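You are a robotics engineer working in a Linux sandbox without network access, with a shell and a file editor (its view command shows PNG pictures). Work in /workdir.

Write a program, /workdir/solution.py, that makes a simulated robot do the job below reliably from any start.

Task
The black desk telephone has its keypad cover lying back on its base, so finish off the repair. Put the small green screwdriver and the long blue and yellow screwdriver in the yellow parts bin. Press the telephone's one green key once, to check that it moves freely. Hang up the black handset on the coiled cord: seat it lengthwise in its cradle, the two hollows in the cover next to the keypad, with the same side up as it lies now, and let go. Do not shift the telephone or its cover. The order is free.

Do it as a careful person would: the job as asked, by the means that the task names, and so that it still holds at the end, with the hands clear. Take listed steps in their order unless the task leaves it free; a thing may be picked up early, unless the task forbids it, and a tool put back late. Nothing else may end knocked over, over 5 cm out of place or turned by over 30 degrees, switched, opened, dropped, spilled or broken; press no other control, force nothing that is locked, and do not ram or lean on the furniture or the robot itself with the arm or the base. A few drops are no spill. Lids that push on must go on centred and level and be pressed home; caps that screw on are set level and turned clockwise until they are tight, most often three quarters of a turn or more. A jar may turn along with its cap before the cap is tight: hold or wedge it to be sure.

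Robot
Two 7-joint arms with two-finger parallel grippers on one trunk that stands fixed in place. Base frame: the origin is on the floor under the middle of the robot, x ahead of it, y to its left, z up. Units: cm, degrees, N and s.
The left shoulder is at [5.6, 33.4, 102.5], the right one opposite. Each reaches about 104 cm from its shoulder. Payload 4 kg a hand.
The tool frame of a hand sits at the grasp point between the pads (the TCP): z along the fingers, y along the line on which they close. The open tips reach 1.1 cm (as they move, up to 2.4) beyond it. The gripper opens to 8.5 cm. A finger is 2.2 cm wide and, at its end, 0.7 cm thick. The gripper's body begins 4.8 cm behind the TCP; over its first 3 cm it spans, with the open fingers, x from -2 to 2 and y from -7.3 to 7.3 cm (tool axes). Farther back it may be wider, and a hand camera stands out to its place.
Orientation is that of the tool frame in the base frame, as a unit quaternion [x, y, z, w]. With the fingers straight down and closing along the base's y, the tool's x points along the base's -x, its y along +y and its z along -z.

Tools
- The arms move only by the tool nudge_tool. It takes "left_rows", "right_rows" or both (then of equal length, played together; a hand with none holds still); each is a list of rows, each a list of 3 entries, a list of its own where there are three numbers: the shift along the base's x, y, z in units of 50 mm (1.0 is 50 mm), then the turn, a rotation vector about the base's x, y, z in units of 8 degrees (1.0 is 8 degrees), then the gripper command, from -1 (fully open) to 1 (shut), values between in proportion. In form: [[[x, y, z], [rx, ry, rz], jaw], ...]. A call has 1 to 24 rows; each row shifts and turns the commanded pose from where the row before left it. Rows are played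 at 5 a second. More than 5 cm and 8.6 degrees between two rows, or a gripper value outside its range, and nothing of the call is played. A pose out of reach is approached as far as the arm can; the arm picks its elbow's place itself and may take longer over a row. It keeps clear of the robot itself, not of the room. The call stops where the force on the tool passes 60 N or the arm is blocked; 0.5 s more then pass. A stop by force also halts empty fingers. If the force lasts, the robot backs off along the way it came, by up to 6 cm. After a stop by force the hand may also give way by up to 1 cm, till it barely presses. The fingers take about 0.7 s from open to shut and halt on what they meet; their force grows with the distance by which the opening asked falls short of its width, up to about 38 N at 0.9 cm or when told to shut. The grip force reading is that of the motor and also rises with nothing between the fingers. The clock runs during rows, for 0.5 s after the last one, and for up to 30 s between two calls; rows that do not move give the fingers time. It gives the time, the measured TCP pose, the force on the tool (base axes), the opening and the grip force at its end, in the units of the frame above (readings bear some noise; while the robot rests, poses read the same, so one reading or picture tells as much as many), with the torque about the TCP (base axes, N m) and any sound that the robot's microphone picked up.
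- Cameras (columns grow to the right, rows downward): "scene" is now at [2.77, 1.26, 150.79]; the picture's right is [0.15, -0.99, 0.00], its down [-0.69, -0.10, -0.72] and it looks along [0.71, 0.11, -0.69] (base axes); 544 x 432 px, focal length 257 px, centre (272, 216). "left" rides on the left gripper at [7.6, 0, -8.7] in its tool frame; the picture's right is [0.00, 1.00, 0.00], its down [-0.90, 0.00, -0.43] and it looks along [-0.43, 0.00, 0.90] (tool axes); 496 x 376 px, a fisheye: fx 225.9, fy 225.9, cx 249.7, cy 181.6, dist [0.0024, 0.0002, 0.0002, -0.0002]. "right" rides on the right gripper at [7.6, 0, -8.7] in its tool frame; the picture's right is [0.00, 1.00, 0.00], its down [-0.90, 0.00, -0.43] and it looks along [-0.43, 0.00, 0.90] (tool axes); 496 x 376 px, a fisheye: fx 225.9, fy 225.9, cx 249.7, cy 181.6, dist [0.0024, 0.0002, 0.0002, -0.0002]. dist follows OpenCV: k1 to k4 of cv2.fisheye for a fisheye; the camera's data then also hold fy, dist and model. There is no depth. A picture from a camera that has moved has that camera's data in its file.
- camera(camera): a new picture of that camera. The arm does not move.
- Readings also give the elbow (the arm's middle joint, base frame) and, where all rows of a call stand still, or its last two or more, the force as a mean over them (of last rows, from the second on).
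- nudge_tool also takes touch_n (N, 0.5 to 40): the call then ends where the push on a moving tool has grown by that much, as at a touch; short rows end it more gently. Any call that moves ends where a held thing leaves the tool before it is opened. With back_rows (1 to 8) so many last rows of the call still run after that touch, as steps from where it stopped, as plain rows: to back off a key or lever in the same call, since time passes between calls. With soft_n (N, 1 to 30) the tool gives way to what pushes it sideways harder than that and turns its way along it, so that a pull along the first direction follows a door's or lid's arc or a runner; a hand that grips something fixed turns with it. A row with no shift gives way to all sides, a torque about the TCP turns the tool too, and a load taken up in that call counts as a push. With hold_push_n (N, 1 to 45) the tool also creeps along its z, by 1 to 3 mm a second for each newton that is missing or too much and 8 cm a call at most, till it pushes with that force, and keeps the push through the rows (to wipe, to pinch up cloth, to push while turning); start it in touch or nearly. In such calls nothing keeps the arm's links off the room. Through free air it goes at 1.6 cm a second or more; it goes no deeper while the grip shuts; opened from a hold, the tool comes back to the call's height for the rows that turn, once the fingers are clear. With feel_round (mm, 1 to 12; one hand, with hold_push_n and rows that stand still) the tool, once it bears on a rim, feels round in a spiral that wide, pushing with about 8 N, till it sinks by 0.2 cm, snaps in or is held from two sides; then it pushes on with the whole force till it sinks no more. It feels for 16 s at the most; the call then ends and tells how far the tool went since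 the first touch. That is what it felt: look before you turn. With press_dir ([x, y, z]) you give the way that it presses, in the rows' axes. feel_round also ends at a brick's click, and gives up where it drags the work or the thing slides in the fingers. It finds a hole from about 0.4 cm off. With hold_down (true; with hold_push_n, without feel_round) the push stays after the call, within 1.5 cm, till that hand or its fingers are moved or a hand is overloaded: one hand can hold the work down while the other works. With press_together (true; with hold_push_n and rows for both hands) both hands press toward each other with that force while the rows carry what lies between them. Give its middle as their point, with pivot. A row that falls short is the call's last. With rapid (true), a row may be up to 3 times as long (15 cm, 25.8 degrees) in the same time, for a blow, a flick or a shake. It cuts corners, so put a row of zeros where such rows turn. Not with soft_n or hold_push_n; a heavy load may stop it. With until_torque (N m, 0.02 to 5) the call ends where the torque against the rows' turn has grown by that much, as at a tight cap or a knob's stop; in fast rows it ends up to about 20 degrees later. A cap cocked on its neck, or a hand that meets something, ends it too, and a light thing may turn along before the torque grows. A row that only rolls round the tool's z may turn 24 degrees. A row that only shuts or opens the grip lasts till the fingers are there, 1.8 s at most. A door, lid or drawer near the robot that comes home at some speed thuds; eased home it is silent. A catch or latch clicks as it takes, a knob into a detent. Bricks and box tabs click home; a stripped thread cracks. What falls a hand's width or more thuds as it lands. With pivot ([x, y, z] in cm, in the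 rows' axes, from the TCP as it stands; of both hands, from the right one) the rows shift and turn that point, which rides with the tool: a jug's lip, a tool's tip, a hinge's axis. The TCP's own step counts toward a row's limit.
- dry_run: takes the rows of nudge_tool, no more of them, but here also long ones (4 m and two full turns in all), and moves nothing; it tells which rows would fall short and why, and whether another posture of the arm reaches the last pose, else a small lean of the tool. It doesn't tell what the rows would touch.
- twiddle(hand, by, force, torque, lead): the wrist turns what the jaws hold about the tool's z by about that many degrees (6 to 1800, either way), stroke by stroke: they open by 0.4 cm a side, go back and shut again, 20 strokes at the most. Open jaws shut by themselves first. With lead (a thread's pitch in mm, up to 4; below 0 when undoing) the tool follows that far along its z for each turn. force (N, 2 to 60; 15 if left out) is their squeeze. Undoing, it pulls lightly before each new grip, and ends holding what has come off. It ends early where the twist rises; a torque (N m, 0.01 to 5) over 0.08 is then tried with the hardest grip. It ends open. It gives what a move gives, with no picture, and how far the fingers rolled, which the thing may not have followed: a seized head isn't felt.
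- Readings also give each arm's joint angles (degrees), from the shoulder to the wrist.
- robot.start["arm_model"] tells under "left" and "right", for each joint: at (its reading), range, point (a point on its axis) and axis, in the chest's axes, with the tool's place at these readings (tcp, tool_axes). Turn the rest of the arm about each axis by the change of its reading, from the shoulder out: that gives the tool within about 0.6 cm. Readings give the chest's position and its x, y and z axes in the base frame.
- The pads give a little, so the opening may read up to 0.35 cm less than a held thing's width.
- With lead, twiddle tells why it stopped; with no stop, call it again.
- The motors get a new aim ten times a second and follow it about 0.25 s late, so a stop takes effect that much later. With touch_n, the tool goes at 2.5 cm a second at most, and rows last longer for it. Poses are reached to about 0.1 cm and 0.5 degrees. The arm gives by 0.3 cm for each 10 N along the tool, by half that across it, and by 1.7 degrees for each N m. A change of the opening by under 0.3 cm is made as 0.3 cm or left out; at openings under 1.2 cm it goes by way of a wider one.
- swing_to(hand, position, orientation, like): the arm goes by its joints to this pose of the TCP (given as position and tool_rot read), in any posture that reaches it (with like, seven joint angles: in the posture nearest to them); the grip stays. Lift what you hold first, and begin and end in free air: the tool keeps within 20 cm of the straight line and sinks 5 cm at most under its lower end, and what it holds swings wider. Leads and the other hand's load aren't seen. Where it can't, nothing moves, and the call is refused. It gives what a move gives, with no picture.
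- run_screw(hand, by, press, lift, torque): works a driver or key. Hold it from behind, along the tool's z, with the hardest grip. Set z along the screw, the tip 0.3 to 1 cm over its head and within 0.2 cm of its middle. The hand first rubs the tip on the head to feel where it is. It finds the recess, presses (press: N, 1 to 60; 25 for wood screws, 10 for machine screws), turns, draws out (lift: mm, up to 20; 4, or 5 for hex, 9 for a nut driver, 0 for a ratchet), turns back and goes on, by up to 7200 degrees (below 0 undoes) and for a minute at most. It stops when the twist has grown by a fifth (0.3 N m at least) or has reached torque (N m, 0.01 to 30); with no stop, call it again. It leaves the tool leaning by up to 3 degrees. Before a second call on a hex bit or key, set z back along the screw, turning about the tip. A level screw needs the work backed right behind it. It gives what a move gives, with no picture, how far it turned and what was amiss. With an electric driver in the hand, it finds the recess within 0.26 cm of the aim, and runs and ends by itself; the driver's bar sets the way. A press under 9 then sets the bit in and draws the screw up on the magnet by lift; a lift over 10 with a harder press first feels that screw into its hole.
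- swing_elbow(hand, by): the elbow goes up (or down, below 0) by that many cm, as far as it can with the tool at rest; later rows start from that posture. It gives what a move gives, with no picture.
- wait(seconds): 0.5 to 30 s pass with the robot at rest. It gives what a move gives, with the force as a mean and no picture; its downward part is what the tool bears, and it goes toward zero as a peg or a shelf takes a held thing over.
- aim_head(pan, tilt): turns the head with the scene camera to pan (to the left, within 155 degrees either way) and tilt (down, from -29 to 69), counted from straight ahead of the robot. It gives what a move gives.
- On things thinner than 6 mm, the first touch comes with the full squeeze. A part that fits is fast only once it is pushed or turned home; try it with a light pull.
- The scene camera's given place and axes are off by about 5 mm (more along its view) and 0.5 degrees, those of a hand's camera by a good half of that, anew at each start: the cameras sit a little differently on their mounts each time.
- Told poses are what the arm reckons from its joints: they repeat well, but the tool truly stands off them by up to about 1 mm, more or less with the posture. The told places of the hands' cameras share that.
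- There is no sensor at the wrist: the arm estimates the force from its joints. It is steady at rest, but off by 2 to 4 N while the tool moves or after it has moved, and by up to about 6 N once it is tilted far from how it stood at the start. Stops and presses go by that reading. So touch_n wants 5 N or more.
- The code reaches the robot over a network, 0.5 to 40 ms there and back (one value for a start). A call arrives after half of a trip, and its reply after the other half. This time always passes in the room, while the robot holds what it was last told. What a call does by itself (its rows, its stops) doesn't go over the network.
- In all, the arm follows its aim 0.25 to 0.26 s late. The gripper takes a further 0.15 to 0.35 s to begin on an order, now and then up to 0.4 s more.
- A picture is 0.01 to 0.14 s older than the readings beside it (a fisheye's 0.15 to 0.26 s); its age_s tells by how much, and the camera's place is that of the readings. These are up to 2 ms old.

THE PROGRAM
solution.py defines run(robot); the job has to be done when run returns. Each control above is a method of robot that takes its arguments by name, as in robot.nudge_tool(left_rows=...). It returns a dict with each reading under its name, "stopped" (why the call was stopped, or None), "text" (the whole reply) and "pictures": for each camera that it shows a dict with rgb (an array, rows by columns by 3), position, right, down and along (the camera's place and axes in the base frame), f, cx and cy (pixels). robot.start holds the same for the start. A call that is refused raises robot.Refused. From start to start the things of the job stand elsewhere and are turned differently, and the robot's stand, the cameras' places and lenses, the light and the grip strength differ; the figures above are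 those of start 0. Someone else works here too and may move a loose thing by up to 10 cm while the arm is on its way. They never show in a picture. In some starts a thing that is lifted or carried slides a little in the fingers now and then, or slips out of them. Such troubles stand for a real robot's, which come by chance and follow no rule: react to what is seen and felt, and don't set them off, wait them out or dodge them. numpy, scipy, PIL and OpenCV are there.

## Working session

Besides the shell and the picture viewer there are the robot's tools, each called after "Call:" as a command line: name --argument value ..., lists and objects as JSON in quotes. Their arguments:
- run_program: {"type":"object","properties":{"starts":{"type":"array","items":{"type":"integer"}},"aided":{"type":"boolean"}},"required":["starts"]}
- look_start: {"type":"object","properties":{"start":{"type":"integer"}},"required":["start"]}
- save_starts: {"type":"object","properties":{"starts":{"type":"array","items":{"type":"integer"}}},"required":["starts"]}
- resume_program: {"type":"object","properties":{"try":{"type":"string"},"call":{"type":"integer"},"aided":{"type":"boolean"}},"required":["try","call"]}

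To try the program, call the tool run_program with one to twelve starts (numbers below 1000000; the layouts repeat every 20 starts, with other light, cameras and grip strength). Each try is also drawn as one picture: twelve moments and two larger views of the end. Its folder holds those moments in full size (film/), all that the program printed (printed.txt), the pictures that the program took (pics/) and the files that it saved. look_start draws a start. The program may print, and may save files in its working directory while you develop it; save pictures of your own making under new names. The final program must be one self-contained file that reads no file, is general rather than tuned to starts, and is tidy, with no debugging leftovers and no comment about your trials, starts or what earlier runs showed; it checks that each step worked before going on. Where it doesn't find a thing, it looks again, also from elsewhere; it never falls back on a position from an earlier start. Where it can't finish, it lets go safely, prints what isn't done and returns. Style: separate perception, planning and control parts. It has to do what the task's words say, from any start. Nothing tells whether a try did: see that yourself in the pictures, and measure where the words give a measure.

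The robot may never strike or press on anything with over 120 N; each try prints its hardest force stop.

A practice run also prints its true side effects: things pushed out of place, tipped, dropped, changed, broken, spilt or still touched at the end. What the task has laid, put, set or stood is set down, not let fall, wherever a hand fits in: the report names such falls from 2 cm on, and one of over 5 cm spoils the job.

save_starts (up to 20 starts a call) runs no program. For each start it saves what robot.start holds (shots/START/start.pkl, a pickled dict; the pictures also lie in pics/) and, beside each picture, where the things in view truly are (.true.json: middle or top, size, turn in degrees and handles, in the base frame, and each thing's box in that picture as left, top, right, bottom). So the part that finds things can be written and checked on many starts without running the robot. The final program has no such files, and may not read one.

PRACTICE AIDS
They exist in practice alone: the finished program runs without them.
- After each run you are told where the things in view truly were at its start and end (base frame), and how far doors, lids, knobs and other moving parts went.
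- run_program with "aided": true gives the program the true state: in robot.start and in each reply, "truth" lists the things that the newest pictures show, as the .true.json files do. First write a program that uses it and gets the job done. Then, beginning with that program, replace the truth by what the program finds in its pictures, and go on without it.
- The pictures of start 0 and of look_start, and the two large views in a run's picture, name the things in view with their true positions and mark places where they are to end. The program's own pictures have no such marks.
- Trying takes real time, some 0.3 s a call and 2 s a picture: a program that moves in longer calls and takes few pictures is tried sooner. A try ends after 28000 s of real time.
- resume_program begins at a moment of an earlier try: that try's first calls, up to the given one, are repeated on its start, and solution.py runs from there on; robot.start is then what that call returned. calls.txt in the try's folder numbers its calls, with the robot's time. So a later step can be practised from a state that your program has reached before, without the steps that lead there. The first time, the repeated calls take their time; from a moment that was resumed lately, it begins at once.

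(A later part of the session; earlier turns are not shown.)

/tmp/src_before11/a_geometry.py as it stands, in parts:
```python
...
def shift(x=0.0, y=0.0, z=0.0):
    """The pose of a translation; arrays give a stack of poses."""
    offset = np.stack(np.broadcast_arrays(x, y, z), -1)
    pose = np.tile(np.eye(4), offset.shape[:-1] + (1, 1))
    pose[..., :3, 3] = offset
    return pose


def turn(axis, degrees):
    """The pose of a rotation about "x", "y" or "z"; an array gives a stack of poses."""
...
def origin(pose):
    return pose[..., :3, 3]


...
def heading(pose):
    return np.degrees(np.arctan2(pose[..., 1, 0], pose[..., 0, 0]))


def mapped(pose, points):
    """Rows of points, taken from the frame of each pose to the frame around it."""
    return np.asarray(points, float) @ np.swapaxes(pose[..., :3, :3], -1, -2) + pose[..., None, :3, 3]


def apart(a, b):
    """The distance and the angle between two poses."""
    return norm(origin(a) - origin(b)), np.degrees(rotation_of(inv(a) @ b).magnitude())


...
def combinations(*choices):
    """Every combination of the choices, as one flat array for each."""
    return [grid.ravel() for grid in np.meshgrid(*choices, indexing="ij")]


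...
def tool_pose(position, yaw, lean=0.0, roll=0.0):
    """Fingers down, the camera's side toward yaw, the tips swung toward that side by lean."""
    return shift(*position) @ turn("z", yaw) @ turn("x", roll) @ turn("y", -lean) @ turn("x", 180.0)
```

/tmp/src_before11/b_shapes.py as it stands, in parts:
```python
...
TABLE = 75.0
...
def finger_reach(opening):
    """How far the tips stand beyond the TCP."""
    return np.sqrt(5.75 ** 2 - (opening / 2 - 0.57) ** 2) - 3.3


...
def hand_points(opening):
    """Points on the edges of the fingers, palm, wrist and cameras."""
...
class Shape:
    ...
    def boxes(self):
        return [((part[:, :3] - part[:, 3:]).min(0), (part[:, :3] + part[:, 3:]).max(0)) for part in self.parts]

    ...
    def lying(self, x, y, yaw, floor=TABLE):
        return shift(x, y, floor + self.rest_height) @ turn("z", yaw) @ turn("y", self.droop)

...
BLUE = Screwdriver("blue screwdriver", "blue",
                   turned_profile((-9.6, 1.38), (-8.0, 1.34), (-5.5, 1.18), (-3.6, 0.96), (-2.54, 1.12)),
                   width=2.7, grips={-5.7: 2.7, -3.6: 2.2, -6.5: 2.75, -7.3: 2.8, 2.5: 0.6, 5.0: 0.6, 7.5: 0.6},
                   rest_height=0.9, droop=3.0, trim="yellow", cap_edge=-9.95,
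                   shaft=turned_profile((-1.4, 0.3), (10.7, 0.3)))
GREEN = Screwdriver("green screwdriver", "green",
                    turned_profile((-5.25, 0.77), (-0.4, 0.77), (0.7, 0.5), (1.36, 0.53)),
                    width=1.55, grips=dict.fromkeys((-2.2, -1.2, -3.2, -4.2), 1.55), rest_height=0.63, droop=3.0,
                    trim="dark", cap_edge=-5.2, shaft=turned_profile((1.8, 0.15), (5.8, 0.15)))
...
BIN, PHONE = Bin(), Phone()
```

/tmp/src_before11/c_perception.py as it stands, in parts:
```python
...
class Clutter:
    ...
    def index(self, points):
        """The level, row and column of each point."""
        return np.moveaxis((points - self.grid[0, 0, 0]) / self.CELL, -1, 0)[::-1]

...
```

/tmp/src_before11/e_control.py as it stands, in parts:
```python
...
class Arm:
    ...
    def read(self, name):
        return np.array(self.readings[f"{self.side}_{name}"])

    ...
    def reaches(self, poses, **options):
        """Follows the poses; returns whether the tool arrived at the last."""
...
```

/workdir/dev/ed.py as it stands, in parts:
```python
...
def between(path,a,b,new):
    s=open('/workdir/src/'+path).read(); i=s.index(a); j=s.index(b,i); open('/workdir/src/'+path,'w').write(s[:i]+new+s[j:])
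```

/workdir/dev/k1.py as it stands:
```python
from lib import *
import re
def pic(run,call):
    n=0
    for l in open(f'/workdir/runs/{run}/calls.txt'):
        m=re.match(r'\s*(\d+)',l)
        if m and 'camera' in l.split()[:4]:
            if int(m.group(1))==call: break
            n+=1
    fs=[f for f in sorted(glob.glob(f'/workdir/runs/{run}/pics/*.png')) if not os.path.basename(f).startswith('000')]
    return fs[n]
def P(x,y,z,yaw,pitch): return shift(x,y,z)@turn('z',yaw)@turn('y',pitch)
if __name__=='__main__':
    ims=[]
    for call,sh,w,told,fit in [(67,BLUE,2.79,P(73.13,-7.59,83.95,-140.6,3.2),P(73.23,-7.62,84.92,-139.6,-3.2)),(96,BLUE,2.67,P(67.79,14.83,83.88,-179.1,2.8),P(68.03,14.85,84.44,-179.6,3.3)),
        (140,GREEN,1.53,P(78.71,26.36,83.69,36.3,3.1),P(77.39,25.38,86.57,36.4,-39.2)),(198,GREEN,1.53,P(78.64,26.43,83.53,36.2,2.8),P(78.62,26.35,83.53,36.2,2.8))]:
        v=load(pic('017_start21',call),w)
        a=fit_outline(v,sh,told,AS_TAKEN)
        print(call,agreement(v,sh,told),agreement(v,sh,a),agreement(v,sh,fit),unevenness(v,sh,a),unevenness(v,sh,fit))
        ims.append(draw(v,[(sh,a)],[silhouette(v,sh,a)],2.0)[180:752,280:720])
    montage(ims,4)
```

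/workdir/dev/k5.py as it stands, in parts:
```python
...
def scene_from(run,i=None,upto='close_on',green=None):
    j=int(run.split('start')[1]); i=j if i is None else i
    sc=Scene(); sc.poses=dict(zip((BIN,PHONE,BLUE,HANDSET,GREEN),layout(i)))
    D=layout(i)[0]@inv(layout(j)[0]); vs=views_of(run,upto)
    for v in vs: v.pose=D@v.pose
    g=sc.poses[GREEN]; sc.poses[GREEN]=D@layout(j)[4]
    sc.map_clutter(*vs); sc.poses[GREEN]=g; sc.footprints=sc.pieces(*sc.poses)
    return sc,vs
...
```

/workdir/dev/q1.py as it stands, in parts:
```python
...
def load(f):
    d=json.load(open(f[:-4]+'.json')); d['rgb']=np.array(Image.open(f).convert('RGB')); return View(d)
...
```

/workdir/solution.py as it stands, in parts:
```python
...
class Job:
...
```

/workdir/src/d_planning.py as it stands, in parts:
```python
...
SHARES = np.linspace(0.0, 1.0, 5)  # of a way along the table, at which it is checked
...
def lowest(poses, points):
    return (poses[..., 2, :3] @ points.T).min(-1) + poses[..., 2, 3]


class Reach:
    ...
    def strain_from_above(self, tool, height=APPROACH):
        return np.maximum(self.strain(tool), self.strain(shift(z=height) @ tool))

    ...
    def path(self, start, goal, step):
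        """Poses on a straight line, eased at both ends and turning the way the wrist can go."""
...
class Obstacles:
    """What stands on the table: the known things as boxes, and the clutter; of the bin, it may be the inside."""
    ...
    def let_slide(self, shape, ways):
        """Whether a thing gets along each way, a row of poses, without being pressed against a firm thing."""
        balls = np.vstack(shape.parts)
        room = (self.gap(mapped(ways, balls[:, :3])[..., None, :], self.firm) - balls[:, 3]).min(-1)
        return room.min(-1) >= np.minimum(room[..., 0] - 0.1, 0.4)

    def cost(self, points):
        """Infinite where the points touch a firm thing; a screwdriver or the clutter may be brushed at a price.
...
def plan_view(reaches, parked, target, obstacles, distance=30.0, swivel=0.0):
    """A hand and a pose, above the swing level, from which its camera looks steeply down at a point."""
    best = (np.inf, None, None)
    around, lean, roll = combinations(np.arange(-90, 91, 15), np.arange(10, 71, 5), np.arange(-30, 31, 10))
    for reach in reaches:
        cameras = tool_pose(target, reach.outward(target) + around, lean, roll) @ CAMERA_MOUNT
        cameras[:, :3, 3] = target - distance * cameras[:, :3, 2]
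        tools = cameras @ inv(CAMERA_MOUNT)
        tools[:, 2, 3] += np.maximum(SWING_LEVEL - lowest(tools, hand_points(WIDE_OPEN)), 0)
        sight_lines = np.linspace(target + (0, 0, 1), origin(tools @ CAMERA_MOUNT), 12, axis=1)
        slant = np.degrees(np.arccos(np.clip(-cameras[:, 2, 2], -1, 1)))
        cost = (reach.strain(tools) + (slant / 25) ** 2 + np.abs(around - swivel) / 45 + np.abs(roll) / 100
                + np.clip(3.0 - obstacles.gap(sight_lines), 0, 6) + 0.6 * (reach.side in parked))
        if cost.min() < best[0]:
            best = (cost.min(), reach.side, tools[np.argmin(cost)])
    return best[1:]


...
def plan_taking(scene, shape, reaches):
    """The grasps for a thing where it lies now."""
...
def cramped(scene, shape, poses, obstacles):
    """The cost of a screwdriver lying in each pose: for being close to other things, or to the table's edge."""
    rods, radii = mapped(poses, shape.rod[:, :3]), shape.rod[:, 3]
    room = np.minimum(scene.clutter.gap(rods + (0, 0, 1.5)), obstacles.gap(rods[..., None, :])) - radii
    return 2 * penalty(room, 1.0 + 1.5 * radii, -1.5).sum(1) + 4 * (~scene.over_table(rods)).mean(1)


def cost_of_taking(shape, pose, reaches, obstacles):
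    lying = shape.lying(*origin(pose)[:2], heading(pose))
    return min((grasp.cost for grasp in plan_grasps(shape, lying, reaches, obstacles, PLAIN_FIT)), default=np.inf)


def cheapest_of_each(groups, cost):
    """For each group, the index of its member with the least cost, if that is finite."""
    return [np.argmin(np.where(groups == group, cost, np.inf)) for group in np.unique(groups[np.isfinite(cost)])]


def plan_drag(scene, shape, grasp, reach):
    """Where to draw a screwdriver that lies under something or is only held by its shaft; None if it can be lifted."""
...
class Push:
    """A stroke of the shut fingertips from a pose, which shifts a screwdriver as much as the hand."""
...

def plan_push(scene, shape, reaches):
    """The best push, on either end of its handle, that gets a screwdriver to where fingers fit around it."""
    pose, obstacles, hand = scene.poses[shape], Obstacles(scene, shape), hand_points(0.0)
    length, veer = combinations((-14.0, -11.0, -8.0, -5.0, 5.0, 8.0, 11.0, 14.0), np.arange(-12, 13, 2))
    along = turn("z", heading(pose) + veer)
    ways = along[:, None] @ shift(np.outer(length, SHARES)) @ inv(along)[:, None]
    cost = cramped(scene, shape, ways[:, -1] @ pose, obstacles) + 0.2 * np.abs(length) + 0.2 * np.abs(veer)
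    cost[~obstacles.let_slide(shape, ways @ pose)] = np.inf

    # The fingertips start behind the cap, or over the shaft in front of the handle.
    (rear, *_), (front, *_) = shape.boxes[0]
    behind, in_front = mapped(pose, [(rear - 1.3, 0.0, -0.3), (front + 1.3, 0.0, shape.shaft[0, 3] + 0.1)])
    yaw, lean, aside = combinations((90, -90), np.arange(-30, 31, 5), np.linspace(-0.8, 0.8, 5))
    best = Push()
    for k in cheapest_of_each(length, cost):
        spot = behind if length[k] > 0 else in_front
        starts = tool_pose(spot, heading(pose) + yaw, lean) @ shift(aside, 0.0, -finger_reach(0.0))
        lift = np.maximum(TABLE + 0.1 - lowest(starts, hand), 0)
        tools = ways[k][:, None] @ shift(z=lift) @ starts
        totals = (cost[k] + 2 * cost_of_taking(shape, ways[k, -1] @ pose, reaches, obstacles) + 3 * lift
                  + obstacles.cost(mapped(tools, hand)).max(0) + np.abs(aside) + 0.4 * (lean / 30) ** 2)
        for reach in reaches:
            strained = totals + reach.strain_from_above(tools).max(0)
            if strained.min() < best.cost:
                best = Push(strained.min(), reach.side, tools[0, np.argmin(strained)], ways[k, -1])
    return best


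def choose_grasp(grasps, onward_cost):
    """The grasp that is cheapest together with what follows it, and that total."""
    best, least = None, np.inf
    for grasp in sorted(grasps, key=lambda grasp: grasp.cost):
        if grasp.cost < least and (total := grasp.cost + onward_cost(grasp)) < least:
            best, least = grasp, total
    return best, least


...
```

```bash
cd /workdir/dev && cat > q2.py <<'E'
from k5 import *
from multiprocessing import Pool
RUNS=['019_start20','019_start24','019_start30','019_start39']
def cases(sc):
    P,B=sc.poses[PHONE],sc.poses[BIN]
    for shape in (GREEN,BLUE):
        r=shape.body[:,3].max()
        for flip in (0,180):
            for name,frame,offs in (('phone right',P@shift(9.0+r,1.5)@turn('z',90),(-4,0,4)),('phone back',P@shift(0,11.4+r)@turn('z',0),(-4,0,4)),
                               ('phone left',P@shift(-8.8-r,1.5)@turn('z',90),(0,6)),('bin right',B@shift(7.2+r,0)@turn('z',90),(-7,0,7))):
                for o in offs:
                    f=frame@shift(o)@turn('z',flip)
                    yield shape,f'{name} {o} flip {flip}',shape.lying(*origin(f)[:2],heading(f))
def job(i):
    sc,_=scene_from(RUNS[i%4],i); out=[]; keep=dict(sc.poses)
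    for shape,name,pose in cases(sc):
        sc.poses=dict(keep); sc.poses.pop(GREEN); sc.poses[shape]=pose
        t=time.time(); gs=plan_taking(sc,shape,RS); s='%2d %s %-26s'%(i,shape.name[:5],name)
        if gs:
            g=min(gs,key=lambda g:g.cost); s+=' grasp %s %.1f open %.1f'%(g.style,g.cost,g.opening)
            d=plan_drag(sc,shape,g,reaches[g.side])
            if d is not None: s+=' drag %s %.0f'%((inv(pose)[:3,:3]@(origin(d)-origin(g.tool)))[:2].round(1),apart(d,g.tool)[1])
        else:
            t=time.time(); p=plan_push(sc,shape,RS)
            s+=' NONE' if p.side is None else ' push %s %.1f stroke %s lean %.0f'%(p.side,p.cost,(pose[:3,:3].T@origin(p.stroke))[:2].round(1),np.degrees(np.arccos(-p.start[2,2])))
        out.append(s+' [%.1fs]'%(time.time()-t))
    return out
if __name__=='__main__':
    with Pool(4) as pool:
        for o in pool.map(job,[int(a) for a in sys.argv[1:]]): print('\n'.join(o))
E
nproc; OMP_NUM_THREADS=1 python q2.py 19 11 0 5 > /tmp/q2.txt; grep -c grasp /tmp/q2.txt; grep -c push /tmp/q2.txt; grep NONE /tmp/q2.txt; grep "^19" /tmp/q2.txt
```

```text
2
43
88
19 green phone right 4 flip 0       NONE [2.7s]
19 green phone back 0 flip 0        NONE [2.9s]
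19 green phone back 4 flip 0        NONE [2.8s]
19 green bin right 7 flip 0         NONE [3.1s]
19 green phone right 0 flip 180     NONE [4.2s]
19 green phone right 4 flip 180     NONE [3.4s]
19 green phone back -4 flip 180     NONE [3.5s]
19 green phone back 0 flip 180      NONE [3.0s]
19 green bin right 0 flip 180       NONE [3.0s]
19 green bin right 7 flip 180       NONE [2.7s]
19 blue  bin right 0 flip 180       NONE [2.7s]
19 blue  bin right 7 flip 180       NONE [2.4s]
 0 green phone right -4 flip 0      NONE [3.5s]
 0 green phone right 0 flip 0       NONE [2.8s]
 0 green phone right 4 flip 0       NONE [2.5s]
 0 green phone back -4 flip 0       NONE [3.1s]
 0 green phone back 0 flip 0        NONE [2.5s]
 0 green phone back 4 flip 0        NONE [2.3s]
 0 green bin right -7 flip 0        NONE [3.3s]
 0 green bin right 0 flip 0         NONE [2.9s]
 0 green bin right 7 flip 0         NONE [2.5s]
 0 green phone right -4 flip 180    NONE [2.4s]
 0 green phone right 0 flip 180     NONE [2.6s]
 0 green phone right 4 flip 180     NONE [2.4s]
 0 green phone back -4 flip 180     NONE [2.9s]
 0 green phone back 0 flip 180      NONE [2.5s]
 0 green phone back 4 flip 180      NONE [2.5s]
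 0 green bin right -7 flip 180      NONE [3.2s]
 0 green bin right 0 flip 180       NONE [3.3s]
 0 green bin right 7 flip 180       NONE [2.5s]
 0 blue  bin right 0 flip 0         NONE [3.0s]
 0 blue  bin right 7 flip 0         NONE [2.5s]
 0 blue  phone right 4 flip 180     NONE [2.2s]
 0 blue  phone back 4 flip 180      NONE [2.2s]
 0 blue  bin right 0 flip 180       NONE [3.0s]
 0 blue  bin right 7 flip 180       NONE [2.6s]
 5 green phone right 4 flip 0       NONE [3.4s]
 5 green phone back 4 flip 0        NONE [2.9s]
 5 green bin right 0 flip 0         NONE [3.3s]
 5 green bin right 7 flip 0         NONE [3.6s]
 5 green phone back 0 flip 180      NONE [3.2s]
 5 green bin right 0 flip 180       NONE [3.0s]
 5 green bin right 7 flip 180       NONE [2.8s]
 5 blue  bin right 0 flip 180       NONE [1.8s]
 5 blue  bin right 7 flip 180       NONE [1.5s]
19 green phone right -4 flip 0      push right 12.9 stroke [-5.  0.] lean 0 [4.2s]
19 green phone right 0 flip 0       push right 13.7 stroke [-8.  0.] lean 5 [3.2s]
19 green phone right 4 flip 0       NONE [2.7s]
19 green phone back -4 flip 0       push left 5.1 stroke [-5. -0.] lean 0 [2.8s]
19 green phone back 0 flip 0        NONE [2.9s]
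19 green phone back 4 flip 0        NONE [2.8s]
19 green phone left 0 flip 0        push left 9.0 stroke [13.9  1. ] lean 0 [3.8s]
19 green phone left 6 flip 0        push left 7.1 stroke [11. -0.] lean 0 [3.9s]
19 green bin right -7 flip 0        push left 5.8 stroke [-8.  0.] lean 10 [3.8s]
19 green bin right 0 flip 0         push left 7.9 stroke [-14.   -0.5] lean 10 [3.2s]
19 green bin right 7 flip 0         NONE [3.1s]
19 green phone right -4 flip 180    push right 18.6 stroke [11.   0.8] lean 5 [3.2s]
19 green phone right 0 flip 180     NONE [4.2s]
19 green phone right 4 flip 180     NONE [3.4s]
19 green phone back -4 flip 180     NONE [3.5s]
19 green phone back 0 flip 180      NONE [3.0s]
19 green phone back 4 flip 180      push right 17.5 stroke [10.9 -1.5] lean 15 [2.6s]
19 green phone left 0 flip 180      push left 8.1 stroke [-11.   -0.4] lean 0 [5.3s]
19 green phone left 6 flip 180      push left 5.8 stroke [-5.  0.] lean 0 [5.0s]
19 green bin right -7 flip 180      push left 7.1 stroke [14.  0.] lean 10 [4.2s]
19 green bin right 0 flip 180       NONE [3.0s]
19 green bin right 7 flip 180       NONE [2.7s]
19 blue  phone right -4 flip 0      grasp ('right', -7.3, 0, 42) 16.6 open 6.1 [2.8s]
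19 blue  phone right 0 flip 0       push right 12.0 stroke [-5.  -0.5] lean 0 [3.2s]
19 blue  phone right 4 flip 0       push left 12.1 stroke [13.9 -1.5] lean 20 [2.9s]
19 blue  phone back -4 flip 0       grasp ('left', -7.3, 180, -6) 0.3 open 4.2 [2.5s]
19 blue  phone back 0 flip 0        push left 4.4 stroke [-5. -0.] lean 0 [3.0s]
19 blue  phone back 4 flip 0        grasp ('left', 7.5, 0, 18) 6.4 open 2.0 drag [-4.  5.] 0 [5.6s]
19 blue  phone left 0 flip 0        push right 10.4 stroke [13.8  1.9] lean 5 [4.5s]
19 blue  phone left 6 flip 0        grasp ('left', 7.5, 0, 24) 5.4 open 2.0 drag [ 6.  -3.5] 24 [10.4s]
19 blue  bin right -7 flip 0        grasp ('left', -7.3, 0, 6) 0.5 open 4.2 [3.9s]
19 blue  bin right 0 flip 0         push left 4.2 stroke [-11.   -0.4] lean 10 [3.6s]
19 blue  bin right 7 flip 0         push left 19.5 stroke [ 7.8 -1.7] lean 5 [3.9s]
19 blue  phone right -4 flip 180    grasp ('right', 7.5, 0, -6) 6.8 open 1.4 drag [-12.    1.5] 4 [8.3s]
19 blue  phone right 0 flip 180     push left 5.3 stroke [-8.  0.] lean 15 [3.1s]
19 blue  phone right 4 flip 180     push left 5.0 stroke [-5.  0.] lean 20 [2.8s]
19 blue  phone back -4 flip 180     grasp ('left', 7.5, 180, 0) 4.8 open 2.0 drag [-0.  0.] 12 [8.0s]
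19 blue  phone back 0 flip 180      push right 6.7 stroke [-5. -0.] lean 15 [3.2s]
19 blue  phone back 4 flip 180      grasp ('right', -7.3, 0, -6) 1.7 open 4.2 [2.4s]
19 blue  phone left 0 flip 180      push left 4.8 stroke [-8.  0.] lean 0 [3.7s]
19 blue  phone left 6 flip 180      grasp ('left', -6.5, 0, -18) 0.7 open 4.2 [3.9s]
19 blue  bin right -7 flip 180      grasp ('left', 7.5, 180, 18) 5.0 open 2.0 drag [8. 2.] 12 [8.7s]
19 blue  bin right 0 flip 180       NONE [2.7s]
19 blue  bin right 7 flip 180       NONE [2.4s]
```

```bash
cd /workdir/dev && cat > q3.py <<'E'
from q2 import *
import inspect,re
src=open('/workdir/src/d_planning.py').read()
f=src[src.index('def plan_push'):src.index('def choose_grasp')]
f=f.replace("        for reach in reaches:\n","        print('   len',length[k],'veer',veer[k],'lying %.1f take %.1f hand %.1f strain %s'%(cost[k],cost_of_taking(shape, ways[k, -1] @ pose, reaches, obstacles),obstacles.cost(mapped(tools, hand)).max(0).min(),[round((obstacles.cost(mapped(tools, hand)).max(0)+r.strain_from_above(tools).max(0)).min(),1) for r in reaches]))\n        for reach in reaches:\n")
exec(f)
i=int(sys.argv[1]); sc,_=scene_from(RUNS[i%4],i); keep=dict(sc.poses)
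for shape,name,pose in cases(sc):
    if shape.name[:1]+' '+name in sys.argv[2:]:
        sc.poses=dict(keep); sc.poses.pop(GREEN); sc.poses[shape]=pose; print(shape.name,name,origin(pose)); plan_push(sc,shape,RS)
E
python q3.py 19 'g phone back 0 flip 0' 'g phone right 4 flip 0' 'g bin right 0 flip 180' 'b bin right 0 flip 180' | sed 's/np.float64//g'; grep "^11" /tmp/q2.txt | grep push | cut -c1-90 | head -40
```

```text
green screwdriver phone right 4 flip 0 [72.27 -5.18 75.63]
   len -14.0 veer 0 lying 8.9 take 1.8 hand 2.4 strain [(inf), (inf)]
   len -11.0 veer 0 lying 7.0 take 22.0 hand 2.7 strain [(inf), (inf)]
   len -8.0 veer 0 lying 6.0 take inf hand 2.6 strain [(inf), (inf)]
   len -5.0 veer 2 lying 5.3 take inf hand 2.6 strain [(inf), (inf)]
   len 5.0 veer -2 lying 4.5 take inf hand 2.2 strain [(inf), (2.4)]
   len 8.0 veer -2 lying 4.6 take inf hand 2.7 strain [(inf), (inf)]
   len 11.0 veer 0 lying 4.8 take 2.7 hand 2.5 strain [(inf), (inf)]
   len 14.0 veer 0 lying 5.3 take 1.8 hand 2.4 strain [(inf), (inf)]
green screwdriver phone back 0 flip 0 [70.08  6.44 75.63]
   len -14.0 veer 0 lying 2.9 take 2.3 hand 1.0 strain [(inf), (inf)]
   len -11.0 veer 0 lying 2.8 take 0.8 hand 0.6 strain [(inf), (inf)]
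   len -8.0 veer -4 lying 3.3 take 0.9 hand 0.6 strain [(inf), (inf)]
   len -5.0 veer -8 lying 4.0 take inf hand 0.6 strain [(inf), (inf)]
   len 5.0 veer 10 lying 4.3 take inf hand 0.6 strain [(0.7), (inf)]
   len 8.0 veer 10 lying 5.6 take inf hand 0.6 strain [(1.2), (inf)]
   len 11.0 veer 6 lying 8.8 take inf hand 0.6 strain [(inf), (inf)]
   len 14.0 veer 4 lying 12.4 take 3.3 hand 0.6 strain [(inf), (inf)]
green screwdriver bin right 0 flip 180 [69.64 27.26 75.63]
   len -14.0 veer -2 lying 6.7 take inf hand 1.5 strain [(inf), (inf)]
   len -11.0 veer -6 lying 6.2 take inf hand 1.5 strain [(inf), (inf)]
   len -8.0 veer -8 lying 5.3 take inf hand 1.5 strain [(inf), (inf)]
   len -5.0 veer -12 lying 4.9 take inf hand 1.5 strain [(2.2), (inf)]
   len 5.0 veer 12 lying 4.9 take inf hand 1.5 strain [(inf), (inf)]
   len 8.0 veer 10 lying 4.4 take inf hand 1.5 strain [(inf), (inf)]
   len 11.0 veer 8 lying 4.4 take inf hand 1.5 strain [(inf), (inf)]
   len 14.0 veer 6 lying 4.5 take 3.9 hand 1.5 strain [(inf), (inf)]
blue screwdriver bin right 0 flip 180 [70.07 26.83 75.9 ]
   len -14.0 veer -2 lying 5.8 take 1.1 hand 0.1 strain [(inf), (inf)]
   len -11.0 veer 0 lying 5.0 take 2.4 hand 0.1 strain [(inf), (inf)]
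   len -8.0 veer -4 lying 5.3 take inf hand 0.1 strain [(inf), (inf)]
   len -5.0 veer -8 lying 6.2 take inf hand 0.1 strain [(1.9), (inf)]
   len 5.0 veer 12 lying 5.8 take 6.1 hand 0.1 strain [(inf), (inf)]
   len 8.0 veer 12 lying 5.1 take 4.4 hand 0.1 strain [(inf), (inf)]
   len 11.0 veer 12 lying 4.9 take 3.7 hand 0.1 strain [(inf), (inf)]
   len 14.0 veer 10 lying 5.0 take 3.5 hand 0.1 strain [(inf), (inf)]
11 green phone right -4 flip 0      push right 13.7 stroke [-5.  0.] lean 0 [4.3s]
11 green phone right 0 flip 0       push right 12.7 stroke [14.  0.] lean 0 [3.3s]
11 green phone right 4 flip 0       push right 9.6 stroke [14.  0.] lean 0 [3.4s]
11 green phone back -4 flip 0       push right 5.0 stroke [-5. -0.] lean 0 [3.7s]
11 green phone back 0 flip 0        push right 5.6 stroke [-11.  -0.] lean 0 [3.8s]
11 green phone back 4 flip 0        push right 6.8 stroke [-14.    0.5] lean 0 [3.5s]
11 green phone left 0 flip 0        push left 8.8 stroke [13.9  1. ] lean 0 [3.5s]
11 green phone left 6 flip 0        push left 7.2 stroke [11. -0.] lean 0 [3.7s]
11 green bin right -7 flip 0        push right 5.9 stroke [-8.  0.] lean 10 [3.9s]
11 green bin right 0 flip 0         push left 9.3 stroke [-10.9  -1.1] lean 10 [4.2s]
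11 green bin right 7 flip 0         push left 14.5 stroke [11. -0.] lean 10 [4.2s]
11 green phone right -4 flip 180    push right 11.5 stroke [-14.  -0.] lean 0 [3.8s]
11 green phone right 0 flip 180     push right 8.0 stroke [-14.  -0.] lean 0 [3.8s]
11 green phone right 4 flip 180     push right 7.3 stroke [-8.  0.] lean 0 [4.1s]
11 green phone back -4 flip 180     push right 5.3 stroke [11.  0.] lean 0 [5.3s]
11 green phone back 0 flip 180      push right 6.3 stroke [14. -0.] lean 0 [4.0s]
11 green phone back 4 flip 180      push right 16.1 stroke [10.9 -1.5] lean 0 [3.6s]
11 green phone left 0 flip 180      push left 8.2 stroke [-11.   -0.4] lean 0 [3.5s]
11 green phone left 6 flip 180      push left 5.8 stroke [-5.  0.] lean 0 [3.8s]
11 green bin right -7 flip 180      push left 9.9 stroke [7.9 0.8] lean 10 [3.8s]
11 green bin right 0 flip 180       push left 12.0 stroke [-14.  -0.] lean 10 [3.4s]
11 green bin right 7 flip 180       push left 11.6 stroke [-8.  0.] lean 10 [3.5s]
11 blue  phone right 0 flip 0       push right 10.4 stroke [13.8 -1.9] lean 10 [3.5s]
11 blue  phone back 0 flip 0        push right 4.2 stroke [-5. -0.] lean 0 [4.3s]
11 blue  phone left 0 flip 0        push right 10.6 stroke [13.8  1.9] lean 5 [4.1s]
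11 blue  bin right 0 flip 0         push left 5.1 stroke [-11.   -0.4] lean 15 [4.3s]
11 blue  phone right 0 flip 180     push right 3.1 stroke [-8.  0.] lean 0 [2.9s]
11 blue  phone back 0 flip 180      push right 5.1 stroke [-5. -0.] lean 0 [2.0s]
11 blue  phone left 0 flip 180      push left 4.8 stroke [-8.  0.] lean 0 [2.1s]
11 blue  bin right 0 flip 180       push left 9.3 stroke [-11.   0.] lean 5 [2.3s]
```

```bash
cd /workdir && python - <<'E'
import sys; sys.path.insert(0,'dev')
from ed import *
between('d_planning.py','def plan_push(','def choose_grasp(','''def plan_push(scene, shape, reaches):
    """The best push, on either end of its handle, that gets a screwdriver to where fingers fit around it."""
    pose, obstacles, hand = scene.poses[shape], Obstacles(scene, shape), hand_points(0.0)
    length, veer = combinations(np.outer((1, -1), np.arange(5.0, 18.0, 3.0)), np.arange(-6, 7, 2))
    along = turn("z", heading(pose) + veer)[:, None]
    ways = along @ shift(np.outer(length, SHARES)) @ inv(along)
    cost = cramped(scene, shape, ways[:, -1] @ pose, obstacles) + 0.2 * np.abs(length) + 0.4 * np.abs(veer)
    cost[~obstacles.let_slide(shape, ways @ pose)] = np.inf

    # The fingertips' lower edge starts behind the cap, or over the shaft in front of the handle.
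    (rear, *_), (front, *_) = shape.boxes[0]
    behind, in_front = mapped(pose, [(rear - 1.5, 0.0, -0.4), (front + 1.5, 0.0, shape.shaft[0, 3] + 0.1)])
    yaw, lean, roll, aside = combinations((90, -90), np.arange(-36, 37, 6), np.arange(-24, 25, 8), (-0.7, 0.0, 0.7))
    tips = tool_pose((0, 0, 0), heading(pose) + yaw, lean, roll) @ shift(aside, 0.0, -finger_reach(0.0))
    best = Push()
    for k in cheapest_of_each(length, cost):
        starts = shift(*(behind if length[k] > 0 else in_front)) @ tips
        lift = np.maximum(TABLE + 0.1 - lowest(starts, hand), 0.75 * np.abs(np.sin(np.radians(roll))))
        tools = ways[k][:, None] @ shift(z=lift) @ starts
        totals = (cost[k] + 2 * cost_of_taking(shape, ways[k, -1] @ pose, reaches, obstacles) + 4 * lift
                  + obstacles.cost(mapped(tools, hand)).max(0) + np.abs(aside) + 0.4 * (lean / 30) ** 2)
        for reach in reaches:
            strained = totals + reach.strain_from_above(tools).max(0)
            if strained.min() < best.cost:
                best = Push(strained.min(), reach.side, tools[0, np.argmin(strained)], ways[k, -1])
    return best


''')
E
dev/build.sh; cd dev; OMP_NUM_THREADS=1 timeout 570 python q2.py 19 0 > /tmp/q2.txt; grep -c grasp /tmp/q2.txt; grep -c push /tmp/q2.txt; grep NONE /tmp/q2.txt; grep "^19" /tmp/q2.txt | grep push
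```

```text
2055 solution.py
18
55
19 green bin right 7 flip 0         NONE [7.8s]
19 green bin right 0 flip 180       NONE [8.1s]
19 green bin right 7 flip 180       NONE [7.1s]
19 blue  bin right 7 flip 180       NONE [6.5s]
 0 green bin right -7 flip 0        NONE [7.5s]
 0 green bin right 0 flip 0         NONE [7.0s]
 0 green bin right 7 flip 0         NONE [7.0s]
 0 green phone back 4 flip 180      NONE [5.4s]
 0 green bin right -7 flip 180      NONE [6.9s]
 0 green bin right 0 flip 180       NONE [7.3s]
 0 green bin right 7 flip 180       NONE [6.4s]
 0 blue  bin right 0 flip 0         NONE [6.8s]
 0 blue  bin right 7 flip 0         NONE [6.1s]
 0 blue  bin right 0 flip 180       NONE [6.0s]
 0 blue  bin right 7 flip 180       NONE [6.2s]
19 green phone right -4 flip 0      push right 13.0 stroke [-5.  0.] lean 0 [7.6s]
19 green phone right 0 flip 0       push right 13.3 stroke [-8.  0.] lean 8 [7.2s]
19 green phone right 4 flip 0       push right 13.2 stroke [14.  0.] lean 16 [6.7s]
19 green phone back -4 flip 0       push left 5.3 stroke [-5. -0.] lean 0 [7.2s]
19 green phone back 0 flip 0        push left 6.4 stroke [-11.  -0.] lean 8 [6.2s]
19 green phone back 4 flip 0        push left 7.6 stroke [-14.   0.] lean 17 [6.1s]
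19 green phone left 0 flip 0        push left 8.2 stroke [17.  0.] lean 0 [8.4s]
19 green phone left 6 flip 0        push left 7.0 stroke [11. -0.] lean 0 [8.5s]
19 green bin right -7 flip 0        push left 7.4 stroke [-8.  0.] lean 29 [8.3s]
19 green bin right 0 flip 0         push left 9.4 stroke [-17.  -0.] lean 33 [8.0s]
19 green phone right -4 flip 180    push right 11.5 stroke [-17.  -0.] lean 16 [7.0s]
19 green phone right 0 flip 180     push right 10.9 stroke [-14.  -0.] lean 16 [6.7s]
19 green phone right 4 flip 180     push right 10.4 stroke [-8.  0.] lean 16 [6.0s]
19 green phone back -4 flip 180     push left 5.9 stroke [11.  0.] lean 8 [6.0s]
19 green phone back 0 flip 180      push left 7.3 stroke [14. -0.] lean 17 [5.6s]
19 green phone back 4 flip 180      push left 10.5 stroke [17. -0.] lean 27 [6.0s]
19 green phone left 0 flip 180      push left 7.6 stroke [-11.   0.] lean 0 [7.1s]
19 green phone left 6 flip 180      push left 6.0 stroke [-5.  0.] lean 0 [7.3s]
19 green bin right -7 flip 180      push left 9.2 stroke [14.  0.] lean 33 [7.4s]
19 blue  phone right 0 flip 0       push right 12.6 stroke [-5.  0.] lean 0 [6.7s]
19 blue  phone right 4 flip 0       push right 10.0 stroke [17.  0.] lean 16 [6.5s]
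19 blue  phone back 0 flip 0        push left 4.5 stroke [-5. -0.] lean 6 [6.7s]
19 blue  phone left 0 flip 0        push left 10.6 stroke [16.9  1.2] lean 8 [7.1s]
19 blue  bin right 0 flip 0         push left 4.6 stroke [-11.   0.] lean 12 [6.6s]
19 blue  bin right 7 flip 0         push left 8.3 stroke [-17.   -0.6] lean 10 [6.7s]
19 blue  phone right 0 flip 180     push right 4.9 stroke [-8.  0.] lean 16 [6.5s]
19 blue  phone right 4 flip 180     push right 4.4 stroke [-5.  0.] lean 16 [6.0s]
19 blue  phone back 0 flip 180      push left 6.4 stroke [-5. -0.] lean 10 [6.4s]
19 blue  phone left 0 flip 180      push left 5.3 stroke [-8.  0.] lean 6 [8.1s]
19 blue  bin right 0 flip 180       push left 13.4 stroke [-11.   0.] lean 20 [6.8s]
```

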